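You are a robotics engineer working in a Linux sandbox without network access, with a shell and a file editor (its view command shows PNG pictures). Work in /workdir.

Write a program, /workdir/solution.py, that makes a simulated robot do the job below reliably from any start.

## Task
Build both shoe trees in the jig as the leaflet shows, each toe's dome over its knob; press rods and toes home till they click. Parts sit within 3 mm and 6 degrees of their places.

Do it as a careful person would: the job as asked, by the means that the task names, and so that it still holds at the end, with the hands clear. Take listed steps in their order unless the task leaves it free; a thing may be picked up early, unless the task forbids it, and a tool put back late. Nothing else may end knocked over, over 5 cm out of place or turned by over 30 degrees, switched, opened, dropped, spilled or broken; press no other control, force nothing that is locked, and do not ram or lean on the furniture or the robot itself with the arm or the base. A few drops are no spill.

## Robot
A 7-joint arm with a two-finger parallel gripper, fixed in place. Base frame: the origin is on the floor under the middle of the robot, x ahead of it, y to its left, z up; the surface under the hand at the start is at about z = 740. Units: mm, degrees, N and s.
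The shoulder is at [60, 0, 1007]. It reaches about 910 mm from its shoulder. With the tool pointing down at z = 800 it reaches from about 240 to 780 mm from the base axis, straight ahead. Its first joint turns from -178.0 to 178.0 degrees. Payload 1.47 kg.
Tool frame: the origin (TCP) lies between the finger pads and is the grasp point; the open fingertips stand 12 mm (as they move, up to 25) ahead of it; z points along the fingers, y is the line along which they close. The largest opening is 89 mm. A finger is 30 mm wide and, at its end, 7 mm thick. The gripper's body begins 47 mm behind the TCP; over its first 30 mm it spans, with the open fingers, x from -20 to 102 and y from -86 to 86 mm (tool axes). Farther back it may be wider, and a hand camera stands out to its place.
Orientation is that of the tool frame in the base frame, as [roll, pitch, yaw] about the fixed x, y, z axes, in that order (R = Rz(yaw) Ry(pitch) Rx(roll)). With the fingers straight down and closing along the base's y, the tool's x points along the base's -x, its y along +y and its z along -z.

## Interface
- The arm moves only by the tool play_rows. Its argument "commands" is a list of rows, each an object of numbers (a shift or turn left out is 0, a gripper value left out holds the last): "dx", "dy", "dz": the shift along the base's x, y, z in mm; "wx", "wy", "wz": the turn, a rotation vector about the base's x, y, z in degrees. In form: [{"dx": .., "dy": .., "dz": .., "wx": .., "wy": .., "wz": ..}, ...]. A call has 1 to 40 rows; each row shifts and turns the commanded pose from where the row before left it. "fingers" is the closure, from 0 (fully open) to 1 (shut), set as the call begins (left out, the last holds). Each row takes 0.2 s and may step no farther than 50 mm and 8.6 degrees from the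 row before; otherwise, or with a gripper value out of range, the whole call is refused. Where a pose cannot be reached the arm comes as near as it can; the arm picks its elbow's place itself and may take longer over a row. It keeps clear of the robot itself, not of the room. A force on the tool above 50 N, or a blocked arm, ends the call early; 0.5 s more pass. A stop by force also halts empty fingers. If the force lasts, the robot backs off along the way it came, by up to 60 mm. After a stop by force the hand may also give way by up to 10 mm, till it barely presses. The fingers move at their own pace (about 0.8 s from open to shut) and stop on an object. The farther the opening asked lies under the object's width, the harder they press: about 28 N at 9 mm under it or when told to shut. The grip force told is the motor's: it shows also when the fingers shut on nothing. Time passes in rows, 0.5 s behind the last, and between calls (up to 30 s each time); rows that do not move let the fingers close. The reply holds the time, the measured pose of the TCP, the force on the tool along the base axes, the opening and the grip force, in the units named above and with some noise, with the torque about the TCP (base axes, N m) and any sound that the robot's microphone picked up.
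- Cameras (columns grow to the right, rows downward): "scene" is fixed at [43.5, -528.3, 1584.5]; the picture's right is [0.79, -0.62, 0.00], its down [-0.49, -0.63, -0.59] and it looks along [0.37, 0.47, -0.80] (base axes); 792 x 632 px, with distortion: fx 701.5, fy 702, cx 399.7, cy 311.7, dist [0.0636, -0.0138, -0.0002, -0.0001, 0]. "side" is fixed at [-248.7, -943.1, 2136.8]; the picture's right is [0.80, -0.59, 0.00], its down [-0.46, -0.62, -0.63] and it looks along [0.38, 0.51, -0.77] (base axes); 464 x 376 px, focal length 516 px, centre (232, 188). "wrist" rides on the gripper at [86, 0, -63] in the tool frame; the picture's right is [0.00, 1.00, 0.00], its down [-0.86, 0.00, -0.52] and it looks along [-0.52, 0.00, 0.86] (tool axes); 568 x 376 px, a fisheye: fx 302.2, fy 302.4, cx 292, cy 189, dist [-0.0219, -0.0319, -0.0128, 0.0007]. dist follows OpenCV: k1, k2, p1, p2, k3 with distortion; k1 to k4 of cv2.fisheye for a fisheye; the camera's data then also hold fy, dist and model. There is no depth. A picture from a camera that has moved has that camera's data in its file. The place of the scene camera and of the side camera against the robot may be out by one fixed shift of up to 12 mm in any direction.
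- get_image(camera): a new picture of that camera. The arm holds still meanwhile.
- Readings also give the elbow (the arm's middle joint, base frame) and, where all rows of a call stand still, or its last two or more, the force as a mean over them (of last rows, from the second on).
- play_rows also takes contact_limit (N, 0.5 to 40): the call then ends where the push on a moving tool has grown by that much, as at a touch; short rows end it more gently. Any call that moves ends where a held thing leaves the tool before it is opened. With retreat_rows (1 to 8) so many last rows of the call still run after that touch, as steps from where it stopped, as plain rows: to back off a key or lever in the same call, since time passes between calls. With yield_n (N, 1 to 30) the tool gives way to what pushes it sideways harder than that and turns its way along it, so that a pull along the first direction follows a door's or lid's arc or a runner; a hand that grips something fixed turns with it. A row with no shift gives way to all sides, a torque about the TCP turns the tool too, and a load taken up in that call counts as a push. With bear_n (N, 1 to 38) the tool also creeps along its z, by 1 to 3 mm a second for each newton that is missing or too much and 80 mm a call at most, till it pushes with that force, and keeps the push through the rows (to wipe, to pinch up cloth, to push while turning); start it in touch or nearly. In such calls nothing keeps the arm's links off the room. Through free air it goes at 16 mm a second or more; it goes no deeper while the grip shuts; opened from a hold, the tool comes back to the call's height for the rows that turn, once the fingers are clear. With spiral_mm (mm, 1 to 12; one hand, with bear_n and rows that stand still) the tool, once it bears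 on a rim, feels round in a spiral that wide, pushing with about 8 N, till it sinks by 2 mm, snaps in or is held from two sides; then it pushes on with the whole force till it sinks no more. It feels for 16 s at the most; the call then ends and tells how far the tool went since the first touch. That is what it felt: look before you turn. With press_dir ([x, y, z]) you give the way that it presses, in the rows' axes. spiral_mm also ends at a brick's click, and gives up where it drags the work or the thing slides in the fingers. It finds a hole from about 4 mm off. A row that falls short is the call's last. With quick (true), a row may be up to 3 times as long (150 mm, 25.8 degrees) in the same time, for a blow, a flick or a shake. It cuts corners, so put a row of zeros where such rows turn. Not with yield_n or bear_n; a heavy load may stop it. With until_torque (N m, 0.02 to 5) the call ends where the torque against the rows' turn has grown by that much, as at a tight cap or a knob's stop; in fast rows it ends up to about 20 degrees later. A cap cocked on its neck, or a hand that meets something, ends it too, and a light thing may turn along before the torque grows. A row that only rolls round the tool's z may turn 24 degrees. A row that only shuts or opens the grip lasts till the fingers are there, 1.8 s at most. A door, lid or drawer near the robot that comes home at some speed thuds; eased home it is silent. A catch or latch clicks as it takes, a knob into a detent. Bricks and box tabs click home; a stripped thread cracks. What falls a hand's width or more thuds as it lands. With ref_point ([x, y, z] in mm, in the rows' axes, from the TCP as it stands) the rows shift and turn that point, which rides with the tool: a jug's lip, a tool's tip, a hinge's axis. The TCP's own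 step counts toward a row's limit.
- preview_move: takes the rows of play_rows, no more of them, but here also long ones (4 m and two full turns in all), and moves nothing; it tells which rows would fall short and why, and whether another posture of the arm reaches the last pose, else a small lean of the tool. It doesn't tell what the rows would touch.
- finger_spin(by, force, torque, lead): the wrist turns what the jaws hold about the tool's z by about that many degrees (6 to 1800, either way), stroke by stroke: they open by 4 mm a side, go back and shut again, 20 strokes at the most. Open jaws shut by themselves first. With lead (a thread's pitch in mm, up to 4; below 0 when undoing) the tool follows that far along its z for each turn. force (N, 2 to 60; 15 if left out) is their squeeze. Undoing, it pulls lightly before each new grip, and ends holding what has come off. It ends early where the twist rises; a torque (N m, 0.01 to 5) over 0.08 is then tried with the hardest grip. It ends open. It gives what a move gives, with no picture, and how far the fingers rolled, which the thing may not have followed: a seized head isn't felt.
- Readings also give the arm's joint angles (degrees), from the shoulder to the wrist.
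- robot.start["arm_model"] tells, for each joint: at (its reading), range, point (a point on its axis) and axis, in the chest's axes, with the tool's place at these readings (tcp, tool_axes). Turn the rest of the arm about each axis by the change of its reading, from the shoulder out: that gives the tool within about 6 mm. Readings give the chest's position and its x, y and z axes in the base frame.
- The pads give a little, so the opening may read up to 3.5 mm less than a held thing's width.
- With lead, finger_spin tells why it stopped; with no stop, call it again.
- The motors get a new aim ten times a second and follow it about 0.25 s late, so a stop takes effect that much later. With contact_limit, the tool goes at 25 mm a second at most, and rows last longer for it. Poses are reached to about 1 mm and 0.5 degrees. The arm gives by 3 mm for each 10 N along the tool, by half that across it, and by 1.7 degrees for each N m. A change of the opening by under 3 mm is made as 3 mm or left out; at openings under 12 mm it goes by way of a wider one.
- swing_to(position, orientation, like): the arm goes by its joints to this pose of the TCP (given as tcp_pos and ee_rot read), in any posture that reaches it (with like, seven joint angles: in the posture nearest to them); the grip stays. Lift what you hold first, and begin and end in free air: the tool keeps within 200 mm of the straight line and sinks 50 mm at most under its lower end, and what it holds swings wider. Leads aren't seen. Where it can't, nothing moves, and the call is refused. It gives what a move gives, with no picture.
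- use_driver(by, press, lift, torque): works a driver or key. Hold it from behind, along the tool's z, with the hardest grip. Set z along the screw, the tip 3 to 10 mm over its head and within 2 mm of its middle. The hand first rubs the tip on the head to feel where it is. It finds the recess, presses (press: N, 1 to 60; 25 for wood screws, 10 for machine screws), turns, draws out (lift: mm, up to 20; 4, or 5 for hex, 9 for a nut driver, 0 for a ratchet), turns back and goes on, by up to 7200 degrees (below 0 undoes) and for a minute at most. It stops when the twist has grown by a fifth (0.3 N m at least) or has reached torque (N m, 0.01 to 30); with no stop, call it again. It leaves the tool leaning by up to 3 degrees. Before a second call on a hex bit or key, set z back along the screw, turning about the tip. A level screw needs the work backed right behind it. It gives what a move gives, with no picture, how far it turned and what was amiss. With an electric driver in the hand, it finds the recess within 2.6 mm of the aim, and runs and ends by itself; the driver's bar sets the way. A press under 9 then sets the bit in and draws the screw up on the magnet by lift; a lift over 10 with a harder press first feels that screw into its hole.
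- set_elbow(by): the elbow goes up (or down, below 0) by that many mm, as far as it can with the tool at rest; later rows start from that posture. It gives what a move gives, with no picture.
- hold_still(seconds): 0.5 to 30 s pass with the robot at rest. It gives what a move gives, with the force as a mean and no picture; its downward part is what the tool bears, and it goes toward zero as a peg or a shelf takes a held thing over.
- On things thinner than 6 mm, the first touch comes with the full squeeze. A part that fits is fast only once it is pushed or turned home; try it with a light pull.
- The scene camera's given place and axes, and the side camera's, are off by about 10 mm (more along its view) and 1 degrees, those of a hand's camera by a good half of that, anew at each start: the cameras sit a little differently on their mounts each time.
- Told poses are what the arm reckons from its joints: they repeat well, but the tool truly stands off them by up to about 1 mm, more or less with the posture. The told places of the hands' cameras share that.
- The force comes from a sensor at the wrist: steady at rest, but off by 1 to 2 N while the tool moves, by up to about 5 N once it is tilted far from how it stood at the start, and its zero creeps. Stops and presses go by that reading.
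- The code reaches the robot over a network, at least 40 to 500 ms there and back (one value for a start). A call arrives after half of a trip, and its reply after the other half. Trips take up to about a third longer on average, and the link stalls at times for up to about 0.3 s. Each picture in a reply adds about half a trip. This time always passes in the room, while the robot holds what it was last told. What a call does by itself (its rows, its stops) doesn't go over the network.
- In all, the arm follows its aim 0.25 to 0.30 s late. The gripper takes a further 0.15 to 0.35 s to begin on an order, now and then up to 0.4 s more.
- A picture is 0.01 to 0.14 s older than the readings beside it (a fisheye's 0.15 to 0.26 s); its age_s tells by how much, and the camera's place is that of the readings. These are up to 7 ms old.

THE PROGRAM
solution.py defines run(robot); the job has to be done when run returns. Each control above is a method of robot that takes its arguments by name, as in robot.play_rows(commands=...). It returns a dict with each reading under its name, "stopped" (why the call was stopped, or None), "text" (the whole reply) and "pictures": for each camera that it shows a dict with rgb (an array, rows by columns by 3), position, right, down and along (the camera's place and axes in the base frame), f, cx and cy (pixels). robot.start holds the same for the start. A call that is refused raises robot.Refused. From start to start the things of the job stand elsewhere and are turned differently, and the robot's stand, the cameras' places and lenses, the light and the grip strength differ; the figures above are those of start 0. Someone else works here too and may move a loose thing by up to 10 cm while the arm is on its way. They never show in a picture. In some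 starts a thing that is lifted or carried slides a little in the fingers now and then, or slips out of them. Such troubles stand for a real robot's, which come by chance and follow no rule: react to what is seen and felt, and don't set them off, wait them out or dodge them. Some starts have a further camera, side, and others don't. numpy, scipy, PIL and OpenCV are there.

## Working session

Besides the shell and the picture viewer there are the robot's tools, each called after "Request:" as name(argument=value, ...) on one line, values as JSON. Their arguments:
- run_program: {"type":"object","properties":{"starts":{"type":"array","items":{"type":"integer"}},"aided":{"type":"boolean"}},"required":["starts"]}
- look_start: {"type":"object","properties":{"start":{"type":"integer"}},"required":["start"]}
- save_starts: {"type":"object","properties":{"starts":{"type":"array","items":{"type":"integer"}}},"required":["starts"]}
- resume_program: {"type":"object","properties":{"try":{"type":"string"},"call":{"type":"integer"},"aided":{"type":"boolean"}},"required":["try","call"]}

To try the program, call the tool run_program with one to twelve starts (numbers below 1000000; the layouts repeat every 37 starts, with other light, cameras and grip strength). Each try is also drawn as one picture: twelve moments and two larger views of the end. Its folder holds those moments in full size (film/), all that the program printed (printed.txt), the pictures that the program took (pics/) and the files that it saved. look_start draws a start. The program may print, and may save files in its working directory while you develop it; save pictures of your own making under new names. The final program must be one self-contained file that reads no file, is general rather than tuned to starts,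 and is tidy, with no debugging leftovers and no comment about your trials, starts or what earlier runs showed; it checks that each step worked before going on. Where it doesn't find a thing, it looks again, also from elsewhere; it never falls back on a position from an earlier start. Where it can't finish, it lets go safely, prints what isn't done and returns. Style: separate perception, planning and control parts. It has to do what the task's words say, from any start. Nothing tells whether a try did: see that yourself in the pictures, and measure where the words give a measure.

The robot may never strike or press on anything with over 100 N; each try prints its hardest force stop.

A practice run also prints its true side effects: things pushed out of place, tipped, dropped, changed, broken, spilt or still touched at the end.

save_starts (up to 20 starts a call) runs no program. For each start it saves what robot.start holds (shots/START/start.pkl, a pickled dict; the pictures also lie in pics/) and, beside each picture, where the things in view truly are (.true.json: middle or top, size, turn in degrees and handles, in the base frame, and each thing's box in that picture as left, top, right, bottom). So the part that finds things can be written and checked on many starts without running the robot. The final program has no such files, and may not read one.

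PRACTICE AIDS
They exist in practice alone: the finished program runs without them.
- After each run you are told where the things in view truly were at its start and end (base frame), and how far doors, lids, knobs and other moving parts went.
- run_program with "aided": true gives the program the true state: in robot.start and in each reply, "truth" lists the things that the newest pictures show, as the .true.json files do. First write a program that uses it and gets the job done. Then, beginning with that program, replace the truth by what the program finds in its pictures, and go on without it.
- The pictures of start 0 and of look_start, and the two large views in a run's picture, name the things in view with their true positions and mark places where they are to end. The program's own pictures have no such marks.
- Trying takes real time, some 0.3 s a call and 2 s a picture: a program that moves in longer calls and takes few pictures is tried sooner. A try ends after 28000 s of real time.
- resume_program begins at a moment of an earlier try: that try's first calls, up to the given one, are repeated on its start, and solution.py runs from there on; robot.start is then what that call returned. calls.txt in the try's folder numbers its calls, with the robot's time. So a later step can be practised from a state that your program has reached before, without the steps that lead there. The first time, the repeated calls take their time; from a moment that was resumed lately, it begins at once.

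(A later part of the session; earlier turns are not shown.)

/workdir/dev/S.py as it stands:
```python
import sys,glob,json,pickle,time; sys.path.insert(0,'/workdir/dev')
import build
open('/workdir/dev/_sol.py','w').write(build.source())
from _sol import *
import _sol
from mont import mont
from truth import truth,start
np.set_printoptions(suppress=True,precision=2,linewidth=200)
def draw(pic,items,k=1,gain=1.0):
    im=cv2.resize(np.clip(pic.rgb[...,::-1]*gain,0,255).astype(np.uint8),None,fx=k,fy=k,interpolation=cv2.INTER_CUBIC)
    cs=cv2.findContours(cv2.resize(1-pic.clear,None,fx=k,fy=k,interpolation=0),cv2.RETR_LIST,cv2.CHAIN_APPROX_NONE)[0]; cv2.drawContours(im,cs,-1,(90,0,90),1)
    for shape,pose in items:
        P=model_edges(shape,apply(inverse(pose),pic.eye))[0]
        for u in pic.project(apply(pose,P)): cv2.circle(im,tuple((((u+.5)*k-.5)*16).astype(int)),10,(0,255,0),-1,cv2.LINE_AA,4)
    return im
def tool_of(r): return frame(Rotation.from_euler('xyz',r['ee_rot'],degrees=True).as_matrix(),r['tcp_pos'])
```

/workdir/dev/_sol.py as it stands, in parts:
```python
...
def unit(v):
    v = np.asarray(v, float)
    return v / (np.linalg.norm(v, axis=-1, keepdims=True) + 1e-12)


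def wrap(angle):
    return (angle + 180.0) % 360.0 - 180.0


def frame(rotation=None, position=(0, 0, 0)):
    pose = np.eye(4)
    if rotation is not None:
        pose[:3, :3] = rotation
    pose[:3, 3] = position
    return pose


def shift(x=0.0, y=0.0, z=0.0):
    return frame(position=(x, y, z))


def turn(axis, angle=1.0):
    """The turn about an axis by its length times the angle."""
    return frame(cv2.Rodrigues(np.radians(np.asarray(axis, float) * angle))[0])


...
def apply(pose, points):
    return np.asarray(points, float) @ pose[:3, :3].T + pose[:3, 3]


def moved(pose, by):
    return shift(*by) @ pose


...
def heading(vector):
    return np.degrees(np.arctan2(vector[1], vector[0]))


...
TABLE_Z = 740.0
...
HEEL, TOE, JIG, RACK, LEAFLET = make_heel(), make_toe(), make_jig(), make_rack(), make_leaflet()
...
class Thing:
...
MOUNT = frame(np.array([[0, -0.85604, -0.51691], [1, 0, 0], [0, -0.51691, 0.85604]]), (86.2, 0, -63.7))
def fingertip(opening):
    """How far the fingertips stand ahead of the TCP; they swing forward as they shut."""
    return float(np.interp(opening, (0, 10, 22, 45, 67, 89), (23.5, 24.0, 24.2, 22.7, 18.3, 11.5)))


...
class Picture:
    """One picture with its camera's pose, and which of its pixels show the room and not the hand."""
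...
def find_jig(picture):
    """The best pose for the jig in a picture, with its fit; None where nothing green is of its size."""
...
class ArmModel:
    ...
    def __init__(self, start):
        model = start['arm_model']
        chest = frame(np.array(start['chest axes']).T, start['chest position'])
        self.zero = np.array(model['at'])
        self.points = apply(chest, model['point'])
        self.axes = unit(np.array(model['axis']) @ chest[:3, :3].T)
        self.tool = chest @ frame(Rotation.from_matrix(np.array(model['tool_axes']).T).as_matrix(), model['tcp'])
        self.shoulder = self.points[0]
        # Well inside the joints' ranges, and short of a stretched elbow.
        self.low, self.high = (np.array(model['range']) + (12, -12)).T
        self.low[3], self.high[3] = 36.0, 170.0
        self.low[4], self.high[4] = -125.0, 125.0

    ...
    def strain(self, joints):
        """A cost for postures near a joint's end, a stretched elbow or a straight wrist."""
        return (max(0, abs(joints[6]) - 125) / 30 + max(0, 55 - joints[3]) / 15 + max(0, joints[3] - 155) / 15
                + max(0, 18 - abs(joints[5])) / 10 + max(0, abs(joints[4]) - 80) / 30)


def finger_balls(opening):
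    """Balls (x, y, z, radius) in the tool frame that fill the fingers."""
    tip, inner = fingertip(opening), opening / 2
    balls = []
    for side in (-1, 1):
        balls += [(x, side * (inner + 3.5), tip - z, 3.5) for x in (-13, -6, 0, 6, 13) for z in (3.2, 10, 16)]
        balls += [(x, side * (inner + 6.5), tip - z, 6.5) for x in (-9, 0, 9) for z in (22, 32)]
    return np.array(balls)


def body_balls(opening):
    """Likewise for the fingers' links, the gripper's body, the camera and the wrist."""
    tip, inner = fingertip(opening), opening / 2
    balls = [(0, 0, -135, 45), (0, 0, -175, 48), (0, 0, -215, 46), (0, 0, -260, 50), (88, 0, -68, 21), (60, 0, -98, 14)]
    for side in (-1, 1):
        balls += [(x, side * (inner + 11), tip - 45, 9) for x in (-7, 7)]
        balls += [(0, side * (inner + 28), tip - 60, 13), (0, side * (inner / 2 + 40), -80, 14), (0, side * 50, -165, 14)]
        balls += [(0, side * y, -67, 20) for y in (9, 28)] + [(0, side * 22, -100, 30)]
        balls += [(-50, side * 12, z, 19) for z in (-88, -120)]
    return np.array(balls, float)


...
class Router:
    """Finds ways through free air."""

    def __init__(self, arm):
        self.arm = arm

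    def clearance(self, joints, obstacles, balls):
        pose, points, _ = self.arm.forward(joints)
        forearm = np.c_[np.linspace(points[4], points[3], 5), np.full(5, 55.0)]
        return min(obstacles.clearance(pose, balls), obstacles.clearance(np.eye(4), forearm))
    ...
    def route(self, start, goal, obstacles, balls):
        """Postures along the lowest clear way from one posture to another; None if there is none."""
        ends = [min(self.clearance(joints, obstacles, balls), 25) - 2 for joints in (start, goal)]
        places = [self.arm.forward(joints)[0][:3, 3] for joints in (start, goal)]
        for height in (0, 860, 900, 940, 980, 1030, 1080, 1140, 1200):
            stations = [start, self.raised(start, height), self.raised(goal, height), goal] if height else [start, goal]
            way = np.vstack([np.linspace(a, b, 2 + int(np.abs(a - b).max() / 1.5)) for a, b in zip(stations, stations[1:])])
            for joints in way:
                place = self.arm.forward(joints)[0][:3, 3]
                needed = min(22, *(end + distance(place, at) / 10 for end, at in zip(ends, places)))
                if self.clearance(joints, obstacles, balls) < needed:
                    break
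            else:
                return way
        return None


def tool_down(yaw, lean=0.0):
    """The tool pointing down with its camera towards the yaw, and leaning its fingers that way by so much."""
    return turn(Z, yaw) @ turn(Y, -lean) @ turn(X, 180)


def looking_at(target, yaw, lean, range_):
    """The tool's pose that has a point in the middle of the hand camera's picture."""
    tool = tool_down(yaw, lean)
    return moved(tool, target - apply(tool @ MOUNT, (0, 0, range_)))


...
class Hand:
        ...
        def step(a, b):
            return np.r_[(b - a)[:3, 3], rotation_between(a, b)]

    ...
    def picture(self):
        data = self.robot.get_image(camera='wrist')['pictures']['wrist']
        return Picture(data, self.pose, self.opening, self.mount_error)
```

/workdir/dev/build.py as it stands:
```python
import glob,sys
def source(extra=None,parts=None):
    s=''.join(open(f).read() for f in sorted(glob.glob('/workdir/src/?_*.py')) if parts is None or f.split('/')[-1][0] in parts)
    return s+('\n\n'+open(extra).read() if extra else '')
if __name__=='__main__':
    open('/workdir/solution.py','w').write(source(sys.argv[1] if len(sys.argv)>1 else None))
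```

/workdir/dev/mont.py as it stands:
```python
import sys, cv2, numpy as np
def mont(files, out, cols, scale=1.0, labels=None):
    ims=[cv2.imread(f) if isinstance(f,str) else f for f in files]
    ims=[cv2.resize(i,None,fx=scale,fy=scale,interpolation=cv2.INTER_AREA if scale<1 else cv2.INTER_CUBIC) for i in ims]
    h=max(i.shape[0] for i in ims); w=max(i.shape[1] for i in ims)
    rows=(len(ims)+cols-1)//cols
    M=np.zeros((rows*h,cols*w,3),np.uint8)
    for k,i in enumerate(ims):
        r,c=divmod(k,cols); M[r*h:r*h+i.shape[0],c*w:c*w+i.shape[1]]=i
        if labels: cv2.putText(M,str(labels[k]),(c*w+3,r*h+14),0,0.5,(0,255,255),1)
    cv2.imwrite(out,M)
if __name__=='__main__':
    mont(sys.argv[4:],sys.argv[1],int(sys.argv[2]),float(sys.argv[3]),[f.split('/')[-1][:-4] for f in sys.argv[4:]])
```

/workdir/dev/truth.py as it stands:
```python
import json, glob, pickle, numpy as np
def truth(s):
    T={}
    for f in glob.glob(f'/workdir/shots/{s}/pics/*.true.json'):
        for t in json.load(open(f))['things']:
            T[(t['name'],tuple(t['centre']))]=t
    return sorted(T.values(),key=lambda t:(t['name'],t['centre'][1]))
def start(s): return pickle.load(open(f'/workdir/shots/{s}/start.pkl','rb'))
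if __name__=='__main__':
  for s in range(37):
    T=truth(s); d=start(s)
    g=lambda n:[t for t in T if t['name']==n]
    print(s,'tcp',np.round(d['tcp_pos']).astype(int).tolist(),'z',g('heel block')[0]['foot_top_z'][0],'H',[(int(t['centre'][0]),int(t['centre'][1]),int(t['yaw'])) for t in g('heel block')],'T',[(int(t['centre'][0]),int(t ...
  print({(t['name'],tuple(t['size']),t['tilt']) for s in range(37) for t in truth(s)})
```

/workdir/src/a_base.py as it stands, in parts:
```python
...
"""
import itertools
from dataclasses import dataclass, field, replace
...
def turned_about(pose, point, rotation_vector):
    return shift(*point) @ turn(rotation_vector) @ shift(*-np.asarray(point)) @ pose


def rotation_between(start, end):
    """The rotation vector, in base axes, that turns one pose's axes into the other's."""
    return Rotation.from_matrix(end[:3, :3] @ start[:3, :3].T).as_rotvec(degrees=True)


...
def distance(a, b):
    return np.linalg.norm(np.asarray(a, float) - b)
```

```bash
cd /workdir && cat > src/d_plan.py <<'E'


# ======================================================================================
# Planning
# ======================================================================================

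class ArmModel:
    """The arm's kinematics, for many postures at once, with the elbow kept on top."""

    def __init__(self, start):
        model = start['arm_model']
        chest = frame(np.array(start['chest axes']).T, start['chest position'])
        self.zero = np.array(model['at'])
        self.points = apply(chest, model['point'])
        self.axes = unit(np.array(model['axis']) @ chest[:3, :3].T)
        self.crosses = np.cross(np.eye(3), self.axes[:, None])
        self.tool = chest @ frame(Rotation.from_matrix(np.array(model['tool_axes']).T).as_matrix(), model['tcp'])
        self.shoulder = self.points[0]
        # Well inside the joints' ranges, and short of a stretched elbow.
        self.low, self.high = (np.array(model['range']) + (12, -12)).T
        self.low[3], self.high[3] = 36.0, 168.0
        self.low[4], self.high[4] = -125.0, 125.0

    def forward(self, joints):
        """The tool's poses, and a point on and the direction of each joint's axis."""
        angles = np.radians(np.atleast_2d(joints) - self.zero)[..., None, None]
        turns = np.eye(3) + np.sin(angles) * self.crosses + (1 - np.cos(angles)) * (self.crosses @ self.crosses)
        link = np.tile(np.eye(4), (len(angles), 1, 1))
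        points, axes = np.empty((2, len(angles), 7, 3))
        for k in range(7):
            points[:, k], axes[:, k] = link[:, :3, :3] @ self.points[k] + link[:, :3, 3], link[:, :3, :3] @ self.axes[k]
            link[:, :3, :3] = link[:, :3, :3] @ turns[:, k]
            link[:, :3, 3] = points[:, k] - link[:, :3, :3] @ self.points[k]
        return link @ self.tool, points, axes

    def solve_near(self, poses, near):
        """Joint angles for the poses, next to the given ones; not a number where there are none."""
        joints, found = np.array(near, float), np.full((len(poses), 7), np.nan)
        joints[:, 2] = 0.0
        wrists = poses[:, :3, 3] - 247 * poses[:, :3, 2] - self.shoulder
        open_ = np.flatnonzero((np.linalg.norm(wrists, axis=1) < 725) & ~np.isnan(joints[:, 0]))
        for _ in range(25):
            if not len(open_):
                break
            reached, points, axes = self.forward(joints[open_])
            twist = Rotation.from_matrix(poses[open_, :3, :3] @ reached[:, :3, :3].swapaxes(1, 2)).as_rotvec()
            error = np.c_[(poses[open_] - reached)[:, :3, 3] / 300, twist]
            there = np.abs(error).max(1) < 5e-4
            found[open_[there]] = joints[open_[there]]
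            slopes = np.concatenate([np.cross(axes, reached[:, None, :3, 3] - points) / 300, axes], 2)
            slopes[:, 2] = 0
            steps = (slopes @ np.linalg.solve(slopes.swapaxes(1, 2) @ slopes + 1e-4 * np.eye(6), error[..., None]))[..., 0]
            joints[open_] += np.degrees(steps) / np.maximum(1.0, 2 * np.abs(steps).max(1, keepdims=True))
            joints[:, 3] = np.maximum(joints[:, 3], self.low[3] - 5)
            open_ = open_[~there]
        found[:, 6] = wrap(found[:, 6])
        found[np.any((found < self.low) | (found > self.high), axis=1)] = np.nan
        return found

    def solve(self, poses):
        """Joint angles for the poses; not a number where they are out of reach."""
        bearings = heading((poses[:, :3, 3] - 247 * poses[:, :3, 2] - self.shoulder).T)
        found = np.full((len(poses), 7), np.nan)
        for twist, bend in ((0, 60), (0, -30)):
            open_ = np.isnan(found[:, 0])
            near = np.tile([0.0, 20, 0, 110, twist, bend, 0], (open_.sum(), 1))
            near[:, 0] = bearings[open_]
            rest = self.forward(near)[0][:, :3, :3].swapaxes(1, 2) @ poses[open_, :3, :3]
            near[:, 6] = np.degrees(np.arctan2(rest[:, 1, 0] - rest[:, 0, 1], rest[:, 0, 0] + rest[:, 1, 1]))
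            found[open_] = self.solve_near(poses[open_], near)
        return found

    @staticmethod
    def strain(joints):
        """A cost for postures near a joint's end, a stretched elbow or a straight wrist."""
        _, _, _, elbow, twist, bend, roll = np.abs(joints).T
        excess = (roll - 120) / 30, (55 - elbow) / 15, (elbow - 152) / 15, (20 - bend) / 8, (twist - 80) / 30
        return np.maximum(excess, 0).sum(0)


def finger_balls(opening):
    """Balls (x, y, z, radius) in the tool frame that fill the fingers."""
    tip, inner = fingertip(opening), opening / 2
    balls = []
    for side in (-1, 1):
        balls += [(x, side * (inner + 3.5), tip - 2.0, 2.0) for x in (-13.5, 13.5)]
        balls += [(x, side * (inner + 3.5), tip - z, 3.5) for x in (-12, -4, 4, 12) for z in (3.5, 12)]
        balls += [(x, side * (inner + 6.5), tip - z, 6.5) for x in (-9, 0, 9) for z in (22, 32)]
    return np.array(balls)


def body_balls(opening):
    """Likewise for the fingers' links, the gripper's body, the camera and the wrist."""
    tip, inner = fingertip(opening), opening / 2
    balls = [(0, 0, -135, 45), (0, 0, -175, 48), (0, 0, -215, 46), (0, 0, -260, 50), (88, 0, -68, 21), (60, 0, -98, 14)]
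    for side in (-1, 1):
        balls += [(x, side * (inner + 11), tip - 45, 9) for x in (-7, 7)]
        balls += [(0, side * (inner + 28), tip - 60, 13), (0, side * (inner / 2 + 40), -80, 14), (0, side * 50, -165, 14)]
        balls += [(0, side * y, -67, 20) for y in (9, 28)] + [(0, side * 22, -100, 30)]
        balls += [(-50, side * 12, z, 19) for z in (-88, -120)]
    return np.array(balls, float)


def hand_balls(opening):
    return np.vstack([finger_balls(opening), body_balls(opening)])


def balls_of(shape, pose):
    """Balls that fill a shape at a pose."""
    low, high = shape.points.min(0), shape.points.max(0)
    radius = min(9.0, (high - low).min() / 2)
    lines = [np.linspace(a + radius, b - radius, int((b - a - radius) / 14) + 1) for a, b in zip(low, high)]
    centres = np.array(list(itertools.product(*lines)))
    return np.c_[apply(pose, centres), np.full(len(centres), radius)]


class Obstacles:
    """The table and the boxes of things, which the hand and what it holds keep clear of."""

    def __init__(self, things, floor=TABLE_Z):
        self.floor = floor
        self.boxes = [(thing.pose @ shift(*np.add(low, high) / 2), np.subtract(high, low) / 2)
                      for thing in things for low, high in thing.shape.boxes]

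    def gaps(self, centres, radii):
        """For each set of balls, the least room to a box, up to 30 mm."""
        least = np.full(len(centres), 30.0)
        middles = centres.mean(1)
        sizes = (np.linalg.norm(centres - middles[:, None], axis=2) + radii).max(1, initial=0)
        for pose, half in self.boxes:
            near = box_distance(middles, pose, half) < sizes + 30
            least[near] = np.minimum(least[near], (box_distance(centres[near], pose, half) - radii).min(1))
        return least

    def room(self, poses, balls):
        """For each pose of the tool, the room between its balls and the boxes, and between them and the table."""
        centres = balls[:, :3] @ poses[:, :3, :3].swapaxes(1, 2) + poses[:, None, :3, 3]
        front = balls[:, 2] > -40
        gaps = [self.gaps(centres[:, part], balls[part, 3]) for part in (front, ~front) if part.any()]
        return np.min(gaps, axis=0), (centres[..., 2] - balls[:, 3]).min(1) - self.floor

    def forearm_room(self, arm, joints):
        points = arm.forward(joints)[1]
        centres = np.linspace(points[:, 4], points[:, 3], 5, axis=1)
        return np.minimum(self.gaps(centres, 55.0), centres[..., 2].min(1) - 55 - self.floor)


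def box_distance(points, pose, half):
    excess = np.abs((points - pose[:3, 3]) @ pose[:3, :3]) - half
    return np.linalg.norm(np.maximum(excess, 0), axis=-1) + np.minimum(excess.max(-1), 0)


class Router:
    """Finds ways through free air."""

    def __init__(self, arm):
        self.arm = arm

    def raised(self, joints, height):
        """A posture with the tool turned alike but lifted to a height, drawn in or out as far as reach demands."""
        pose = self.arm.forward(joints)[0][0]
        if pose[2, 3] >= height:
            return joints
        inward = unit((self.arm.shoulder - pose[:3, 3]) * (1, 1, 0))
        poses = np.array([moved(pose, (height - pose[2, 3]) * Z + pull * inward) for pull in (0, 20, 45, 80, 130, -40, -90)])
        found = self.arm.solve_near(poses, [joints] * len(poses))
        found = found[np.abs(found[:, 6] - joints[6]) < 90]
        return found[0] if len(found) else joints

    def route(self, start, goal, obstacles, balls):
        """Postures along the lowest clear way from one posture to another; None if there is none."""
        for height in (0, 850, 880, 910, 945, 985, 1030, 1080, 1140, 1200, 1280):
            stations = [start, self.raised(start, height), self.raised(goal, height), goal]
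            way = np.vstack([np.linspace(a, b, 2 + int(np.abs(a - b).max() / 1.5)) for a, b in zip(stations, stations[1:])])
            poses = self.arm.forward(way)[0]
            room, height = obstacles.room(poses, balls)
            room = np.minimum.reduce([room, height / 3, obstacles.forearm_room(self.arm, way)])
            needed = [room[end] - 2 + np.linalg.norm(poses[:, :3, 3] - poses[end, :3, 3], axis=1) / 10 for end in (0, -1)]
            if np.all(room >= np.minimum(22, np.minimum(*needed))):
                return way
        return None


def tool_down(yaw, lean=0.0):
    """The tool pointing down with its camera towards the yaw, and leaning its fingers that way by so much."""
    return turn(Z, yaw) @ turn(Y, -lean) @ turn(X, 180)


def looking_at(target, yaw, lean, range_):
    """The tool's pose that has a point in the middle of the hand camera's picture."""
    tool = tool_down(yaw, lean)
    return moved(tool, target - apply(tool @ MOUNT, (0, 0, range_)))
E
python3 - <<'E'
import sys; sys.path.insert(0,'dev')
from S import *
for s in (0,7,27,31,1):
    d=start(s); a=ArmModel(d); q0=np.array(d['joint angles'])
    jig=find_jig(Picture(d['pictures']['scene']))[0]
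    P=looking_at(jig[:3,3]+25*Z,heading(-jig[:,1]),25,450)
    q=a.solve(P[None])[0]; print(q,P[:3,3])
    F=a.forward(np.linspace(q0,q,9))[0]; print(F[:,:3,3].T.round(),F[:,2,2])
rng=np.random.default_rng(0)
Q=np.c_[rng.uniform(-60,100,3000),rng.uniform(-20,70,3000),np.zeros(3000),rng.uniform(40,160,3000),rng.uniform(-100,100,3000),rng.uniform(-40,120,3000),rng.uniform(-160,160,3000)]
P=a.forward(Q)[0]; k=(P[:,2,2]<-.1)&(P[:,2,3]>740)&(P[:,2,3]<1100); P=P[k];Q=Q[k]
t=time.time(); R=a.solve(P); print(len(P),time.time()-t,np.isnan(R[:,0]).mean(),(np.abs(R-Q).max(1)>5).mean()); print(Q[np.isnan(R[:,0])][:12])
E
```

```text
[ -7.44 -34.09   0.   131.77   3.34  57.51  -7.88] [ 459.46  -42.09 1118.27]
[[ 462.  444.  424.  414.  420.  436.  453.  463.  459.]
 [ -32.  -82.  -96.  -86.  -69.  -55.  -49.  -47.  -42.]
 [1036.  958.  902.  874.  877.  909.  965. 1039. 1118.]] [-1.   -0.97 -0.92 -0.87 -0.87 -0.89 -0.94 -0.96 -0.91]
[  0.   -33.05   0.   131.15  -0.43  56.9    0.99] [ 467.51   -1.02 1118.27]
[[ 442.  442.  441.  440.  440.  443.  449.  458.  468.]
 [-138. -117.  -99.  -83.  -69.  -55.  -41.  -23.   -1.]
 [1038. 1067. 1091. 1110. 1124. 1131. 1133. 1128. 1118.]] [-1.   -1.   -0.98 -0.97 -0.95 -0.94 -0.93 -0.91 -0.91]
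[  6.93 -28.71   0.   128.04  -3.39  55.86   7.93] [ 486.36   42.68 1118.27]
[[ 415.  416.  418.  422.  429.  439.  452.  468.  486.]
 [ -10.   -8.   -2.    6.   15.   25.   33.   39.   43.]
 [1031. 1060. 1085. 1105. 1119. 1127. 1129. 1126. 1118.]] [-1.   -1.   -0.99 -0.97 -0.96 -0.94 -0.93 -0.92 -0.91]
[-25.84 -34.05   0.   131.05  12.51  60.95 -30.57] [ 430.25 -135.76 1118.27]
[[ 456.  450.  443.  436.  430.  425.  424.  426.  430.]
 [ -85.  -84.  -85.  -90.  -97. -106. -117. -127. -136.]
 [1019. 1053. 1083. 1106. 1122. 1132. 1134. 1129. 1118.]] [-1.   -1.   -0.98 -0.97 -0.95 -0.94 -0.92 -0.91 -0.91]
[-7.08  1.35  0.   99.56  3.72 54.32 -8.69] [ 639.54  -61.3  1118.27]
[[ 389.  427.  463.  499.  532.  563.  592.  617.  640.]
 [-296. -280. -260. -236. -207. -176. -141. -102.  -61.]
 [1061. 1066. 1072. 1079. 1085. 1093. 1101. 1109. 1118.]] [-1.   -1.   -0.99 -0.99 -0.98 -0.96 -0.95 -0.93 -0.91]
995 0.0445857048034668 0.009045226130653266 0.09246231155778895
[[   6.06   66.69    0.     49.85  -45.84   -2.52  -15.67]
 [  41.81   60.12    0.     61.55  -52.3   -10.23 -151.99]
 [ -30.43    4.54    0.    134.79   49.     -6.79  150.05]
 [  49.57   67.22    0.     48.71  -98.31   -3.21  -50.27]
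 [  30.98   44.2     0.     96.23   62.36   -2.82   64.47]
 [ -30.53   22.25    0.    118.62  -59.21   -4.54   74.45]
 [  11.28   52.81    0.     63.77  -70.79   -7.8  -139.25]
 [  75.62    6.87    0.    147.55  -61.71   -5.36 -116.17]
 [  51.63   32.03    0.    118.35   68.94   -2.36  -53.09]]
```

```bash
cd /workdir && cat > src/e_control.py <<'E'


# ======================================================================================
# Control
# ======================================================================================

class Trouble(Exception):
    """A step did not go as planned."""


STILL = np.zeros(6)


def step_between(start, end):
    return np.r_[(end - start)[:3, 3], rotation_between(start, end)]


def stepped(pose, step):
    return moved(turned_about(pose, pose[:3, 3], step[3:]), step[:3])


class Hand:
    """Moves the robot, and keeps its latest readings and the pose that it was last sent to."""

    def __init__(self, robot):
        self.robot = robot
        self.mount_error = np.eye(4)
        self._read(robot.start)

    def _read(self, reply, aim=None):
        """Takes in a reply. The aim is what the rows add up to, where that is known; readings in free air improve it."""
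        self.reply = reply
        self.pose = frame(Rotation.from_euler('xyz', reply['ee_rot'], degrees=True).as_matrix(), reply['tcp_pos'])
        self.joints = np.array(reply['joint angles'])
        self.opening = reply['gripper_width']
        self.force = np.array(reply['ft_force'])
        if aim is None or distance(aim[:3, 3], self.pose[:3, 3]) > 15:
            self.aim, self._readings = self.pose, 1
        else:
            self.aim = aim
        return reply

    def rows(self, steps, **options):
        """Plays steps (shift and rotation vector each), in as many calls as it takes; tells why it stopped."""
        for first in range(0, len(steps), 40):
            batch = steps[first:first + 40]
            rows = [dict(zip(('dx', 'dy', 'dz', 'wx', 'wy', 'wz'), map(float, step))) for step in batch]
            reply = self.robot.play_rows(commands=rows, **options)
            as_told = not reply['stopped'] and not {'bear_n', 'yield_n'} & set(options)
            self._read(reply, functools.reduce(stepped, batch, self.aim) if as_told else None)
            if reply['stopped']:
                break
        return self.reply['stopped']

    def follow(self, poses, stride=40.0, swing=7.5, **options):
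        """Goes along closely spaced poses, easing in and out; the stride and the swing are a row's most."""
        poses = [self.aim, *poses]
        steps = [step_between(a, b) for a, b in zip(poses, poses[1:])]
        effort = np.cumsum([0] + [max(np.linalg.norm(s[:3]) / stride, np.linalg.norm(s[3:]) / swing) + 1e-6 for s in steps])
        pace = np.ones(int(np.ceil(effort[-1])) + 1)
        pace[[0, -1]] = 0.5
        stations = [self.aim]
        for at in np.cumsum(pace) / pace.sum() * effort[-1]:
            k = min(np.searchsorted(effort, at), len(steps)) - 1
            stations.append(stepped(poses[k], steps[k] * (at - effort[k]) / (effort[k + 1] - effort[k])))
        return self.rows([step_between(a, b) for a, b in zip(stations, stations[1:])] + [STILL], **options)

    def line(self, pose, stride=20.0, **options):
        return self.follow([pose], stride, **options)

    def trust_reading(self):
        """After a move through free air, the measured pose tells of the aim, give or take the joints' play."""
        self._readings = min(self._readings + 1, 5)
        self.aim = stepped(self.aim, step_between(self.aim, self.pose) / self._readings)

    def set_opening(self, opening):
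        self.rows([STILL] * 3, fingers=float(np.clip(1 - opening / 88.8, 0, 1)))

    def swing(self, pose, joints):
        """Goes by the joints into a posture; tells whether the robot found a way there."""
        angles = Rotation.from_matrix(pose[:3, :3]).as_euler('xyz', degrees=True)
        try:
            self._read(self.robot.swing_to(position=pose[:3, 3].tolist(), orientation=angles.tolist(), like=joints.tolist()))
        except self.robot.Refused:
            return False
        return not self.reply['stopped']

    def picture(self, camera='wrist'):
        data = self.robot.get_image(camera=camera)['pictures'][camera]
        return Picture(data, self.pose, self.opening, self.mount_error) if camera == 'wrist' else Picture(data)
E
sed -i 's/^import itertools/import functools\nimport itertools/' src/a_base.py
cat > dev/x2.py <<'E'
import pickle
def run(robot):
    hand=Hand(robot); arm=ArmModel(robot.start); router=Router(arm)
    jig=find_jig(Picture(robot.start['pictures']['scene']))[0]
    obs=Obstacles([Thing(JIG,jig)])
    hand.line(moved(hand.pose,(0,0,1130-hand.pose[2,3])),40)
    away=heading(-jig[:,1]); c=jig[:3,3]+25*Z
    P=looking_at(c,away,30,440); q=arm.solve(P[None])[0]
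    if not hand.swing(P,q):
        j=hand.joints
        for v in (np.array([j[0],3,j[2],85,0,90,j[6]]),np.array([j[0]+j[2],3,0,85,0,90,j[6]/2]),q):
            print('via',hand.swing(arm.forward(v)[0][0],v),hand.joints,hand.pose[:3,3])
    log=[]; err=[]
    def go(P):
        q=arm.solve(P[None])[0]
        if np.isnan(q[0]): print('no ik'); return
        if abs(hand.joints[2])>20:
            j=hand.joints; p0=hand.pose; v=arm.solve_near(p0[None],[j+[j[2],0,0,0,0,0,0]])[0]; t=hand.reply['t']
            print('reset',j.round(),v.round(),hand.swing(p0,v),hand.joints.round(),round(hand.reply['t']-t,1))
        way=router.route(hand.joints,q,obs,hand_balls(89))
        s=hand.follow([*arm.forward(way[1:-1])[0],P]); err.append(step_between(P,hand.pose)); hand.trust_reading()
        if s: print(s)
        d=robot.get_image(camera='wrist')['pictures']['wrist']; log.append((d,hand.pose,hand.opening))
    for x in (-400,-200,0,200,400):
        go(looking_at(apply(jig,(x,0,0)),away,30,440))
    for yaw,lean,r in ((-135,0,240),(-70,10,240),(0,30,230),(0,0,240),(70,10,240),(135,0,240)):
        go(looking_at(c,away+yaw,lean,r))
    print(np.sqrt(np.mean(np.square(err),0)).round(2))
    pickle.dump(log,open('log.pkl','wb'))
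E
python3 dev/build.py dev/x2.py
```

```text
(no output)
```

Request:
run_program(starts=[0,3,4])

```text
start 0: the program ran to its end; ended at 44 s after 26 calls; force stops 0; side effects: none; picture: runs/008_start0/film.png
truly, at the start (base frame, mm): heel block middle [326.0, -65.0, 775.0], turned -164.0 degrees; coil spring middle [399.0, -242.0, 790.0], turned 91.0 degrees; spring ferrule middle [324.0, -139.0, 746.0], turned -2.0 degrees; coil spring middle [399.0, -282.0, 790.0], turned 91.0 degrees; spring ferrule middle [329.0, -376.0, 746.0], turned -7.0 degrees; heel block middle [409.0, 327.0, 775.0], turned -110.0 degrees; coil spring middle [400.0, -322.0, 790.0], turned 91.0 degrees; spring ferrule middle [371.0, -450.0, 746.0], turned -52.0 degrees; coil spring middle [401.0, -362.0, 790.0], turned 91.0 degrees; spring ferrule middle [616.0, -246.0, 746.0], turned -108.0 degrees; brass rod middle [447.0, -241.0, 799.0], turned 91.0 degrees; brass rod middle [447.0, -281.0, 799.0], turned 91.0 degrees; toe block middle [429.0, 182.0, 755.0], turned -146.0 degrees; brass rod middle [448.0, -321.0, 799.0], turned 91.0 degrees; brass rod middle [449.0, -361.0, 799.0], turned 91.0 degrees; toe block middle [608.0, 294.0, 755.0], turned 131.0 degrees
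truly, at the end (base frame, mm): heel block middle [326.0, -65.0, 775.0], turned -164.0 degrees; coil spring middle [399.0, -242.0, 790.0], turned 91.0 degrees; spring ferrule middle [324.0, -139.0, 746.0], turned -2.0 degrees; coil spring middle [399.0, -282.0, 790.0], turned 91.0 degrees; spring ferrule middle [329.0, -376.0, 746.0], turned -7.0 degrees; heel block middle [409.0, 327.0, 775.0], turned -110.0 degrees; coil spring middle [400.0, -322.0, 790.0], turned 91.0 degrees; spring ferrule middle [371.0, -450.0, 746.0], turned -52.0 degrees; coil spring middle [401.0, -362.0, 790.0], turned 91.0 degrees; spring ferrule middle [616.0, -246.0, 746.0], turned -108.0 degrees; brass rod middle [447.0, -241.0, 799.0], turned 91.0 degrees; brass rod middle [447.0, -281.0, 799.0], turned 91.0 degrees; toe block middle [429.0, 182.0, 755.0], turned -146.0 degrees; brass rod middle [448.0, -321.0, 799.0], turned 91.0 degrees; brass rod middle [449.0, -361.0, 799.0], turned 91.0 degrees; toe block middle [608.0, 294.0, 755.0], turned 131.0 degrees
reset [-18.   7. -44.  99.  34.  65. -73.] [-60.   5.   0.  99.  29.  63. -69.] True [-58.   5.  -2.  99.  29.  63. -70.] 1.8
reset [-14. -44.  34. 140.  18.  50.  11.] [ 30. -35.   0. 140. -19.  51.  40.] True [ 30. -35.   0. 140. -19.  50.  39.] 2.0
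reset [ 31.  -8.  20. 114. -25.  57.  63.] [ 53.  -7.   0. 114. -29.  58.  66.] True [ 50.  -7.   3. 114. -28.  58.  65.] 1.4
reset [ 17. -14. -26. 141.  -8.  52. 131.] [-10. -12.   0. 141.   0.  52. 125.] True [-11. -12.   1. 141.   0.  52. 125.] 1.6
no ik
[0.44 0.3  0.44 0.22 0.17 0.2 ]

start 3: the program ran to its end; ended at 52 s after 27 calls; force stops 0; side effects: none; picture: runs/008_start3/film.png
truly, at the start (base frame, mm): heel block middle [129.0, 588.0, 775.0], turned -106.0 degrees; coil spring middle [560.0, 214.0, 790.0], turned 122.0 degrees; spring ferrule middle [282.0, 348.0, 746.0], turned 128.0 degrees; coil spring middle [582.0, 180.0, 790.0], turned 122.0 degrees; spring ferrule middle [451.0, 198.0, 746.0], turned -9.0 degrees; heel block middle [51.0, 510.0, 775.0], turned -1.0 degrees; coil spring middle [603.0, 146.0, 790.0], turned 122.0 degrees; spring ferrule middle [405.0, 142.0, 746.0], turned -68.0 degrees; coil spring middle [624.0, 112.0, 790.0], turned 122.0 degrees; spring ferrule middle [741.0, 376.0, 746.0], turned 157.0 degrees; brass rod middle [601.0, 239.0, 799.0], turned 122.0 degrees; brass rod middle [622.0, 205.0, 799.0], turned 122.0 degrees; toe block middle [329.0, 244.0, 755.0], turned -170.0 degrees; brass rod middle [644.0, 172.0, 799.0], turned 122.0 degrees; brass rod middle [665.0, 138.0, 799.0], turned 122.0 degrees; toe block middle [229.0, 425.0, 755.0], turned -43.0 degrees
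truly, at the end (base frame, mm): heel block middle [129.0, 588.0, 775.0], turned -106.0 degrees; coil spring middle [560.0, 214.0, 790.0], turned 122.0 degrees; spring ferrule middle [282.0, 348.0, 746.0], turned 128.0 degrees; coil spring middle [582.0, 180.0, 790.0], turned 122.0 degrees; spring ferrule middle [451.0, 198.0, 746.0], turned -9.0 degrees; heel block middle [51.0, 510.0, 775.0], turned -1.0 degrees; coil spring middle [603.0, 146.0, 790.0], turned 122.0 degrees; spring ferrule middle [405.0, 142.0, 746.0], turned -68.0 degrees; coil spring middle [624.0, 112.0, 790.0], turned 122.0 degrees; spring ferrule middle [741.0, 376.0, 746.0], turned 157.0 degrees; brass rod middle [601.0, 239.0, 799.0], turned 122.0 degrees; brass rod middle [622.0, 205.0, 799.0], turned 122.0 degrees; toe block middle [329.0, 244.0, 755.0], turned -170.0 degrees; brass rod middle [644.0, 172.0, 799.0], turned 122.0 degrees; brass rod middle [665.0, 138.0, 799.0], turned 122.0 degrees; toe block middle [229.0, 425.0, 755.0], turned -43.0 degrees
reset [ 24.  10. -27.  96.  32.  58. -61.] [ -1.   9.   0.  96.  26.  56. -58.] True [ -1.   9.  -0.  96.  26.  56. -58.] 2.4
reset [ 15. -27.  27. 133.  20.  43. -13.] [ 47. -24.   0. 133.  -1.  41.   2.] True [ 46. -24.   1. 133.  -0.  41.   2.] 2.4
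reset [ 47. -15.  24. 123. -10.  44.  32.] [ 74. -13.   0. 122. -19.  46.  39.] True [ 71. -13.   3. 122. -18.  46.  38.] 2.2
[0.31 0.39 0.27 0.08 0.16 0.14]

start 4: the program ran to its end; ended at 48 s after 27 calls; force stops 0; side effects: none; picture: runs/008_start4/film.png
truly, at the start (base frame, mm): heel block middle [208.0, 518.0, 775.0], turned -43.0 degrees; coil spring middle [538.0, 172.0, 790.0], turned 131.0 degrees; spring ferrule middle [680.0, 185.0, 746.0], turned -17.0 degrees; coil spring middle [564.0, 142.0, 790.0], turned 131.0 degrees; spring ferrule middle [237.0, 287.0, 746.0], turned 175.0 degrees; heel block middle [288.0, 679.0, 775.0], turned -101.0 degrees; coil spring middle [590.0, 112.0, 790.0], turned 131.0 degrees; spring ferrule middle [302.0, 269.0, 746.0], turned -54.0 degrees; coil spring middle [617.0, 82.0, 790.0], turned 131.0 degrees; spring ferrule middle [289.0, 318.0, 746.0], turned -62.0 degrees; brass rod middle [574.0, 204.0, 799.0], turned 131.0 degrees; brass rod middle [600.0, 174.0, 799.0], turned 131.0 degrees; toe block middle [132.0, 405.0, 755.0], turned 11.0 degrees; brass rod middle [626.0, 144.0, 799.0], turned 131.0 degrees; brass rod middle [653.0, 114.0, 799.0], turned 131.0 degrees; toe block middle [86.0, 593.0, 755.0], turned -5.0 degrees
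truly, at the end (base frame, mm): heel block middle [208.0, 518.0, 775.0], turned -43.0 degrees; coil spring middle [538.0, 172.0, 790.0], turned 131.0 degrees; spring ferrule middle [680.0, 185.0, 746.0], turned -17.0 degrees; coil spring middle [564.0, 142.0, 790.0], turned 131.0 degrees; spring ferrule middle [237.0, 287.0, 746.0], turned 175.0 degrees; heel block middle [288.0, 679.0, 775.0], turned -101.0 degrees; coil spring middle [590.0, 112.0, 790.0], turned 131.0 degrees; spring ferrule middle [302.0, 269.0, 746.0], turned -54.0 degrees; coil spring middle [617.0, 82.0, 790.0], turned 131.0 degrees; spring ferrule middle [289.0, 318.0, 746.0], turned -62.0 degrees; brass rod middle [574.0, 204.0, 799.0], turned 131.0 degrees; brass rod middle [600.0, 174.0, 799.0], turned 131.0 degrees; toe block middle [132.0, 405.0, 755.0], turned 11.0 degrees; brass rod middle [626.0, 144.0, 799.0], turned 131.0 degrees; brass rod middle [653.0, 114.0, 799.0], turned 131.0 degrees; toe block middle [86.0, 593.0, 755.0], turned -5.0 degrees
reset [ 34.   5. -33. 102.  28.  54. -57.] [  2.   4.   0. 103.  25.  53. -55.] True [  2.   4.  -1. 103.  25.  54. -55.] 2.1
reset [ 17. -27.  30. 132.  17.  43.  -7.] [ 52. -23.   0. 132.  -5.  41.   9.] True [ 53. -23.  -1. 132.  -6.  41.  10.] 2.1
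reset [ 56. -10.  21. 118. -16.  46.  40.] [ 78.  -9.   0. 118. -22.  47.  44.] True [ 75.  -9.   3. 118. -21.  47.  44.] 1.7
[0.4  0.28 0.34 0.11 0.15 0.19]
```

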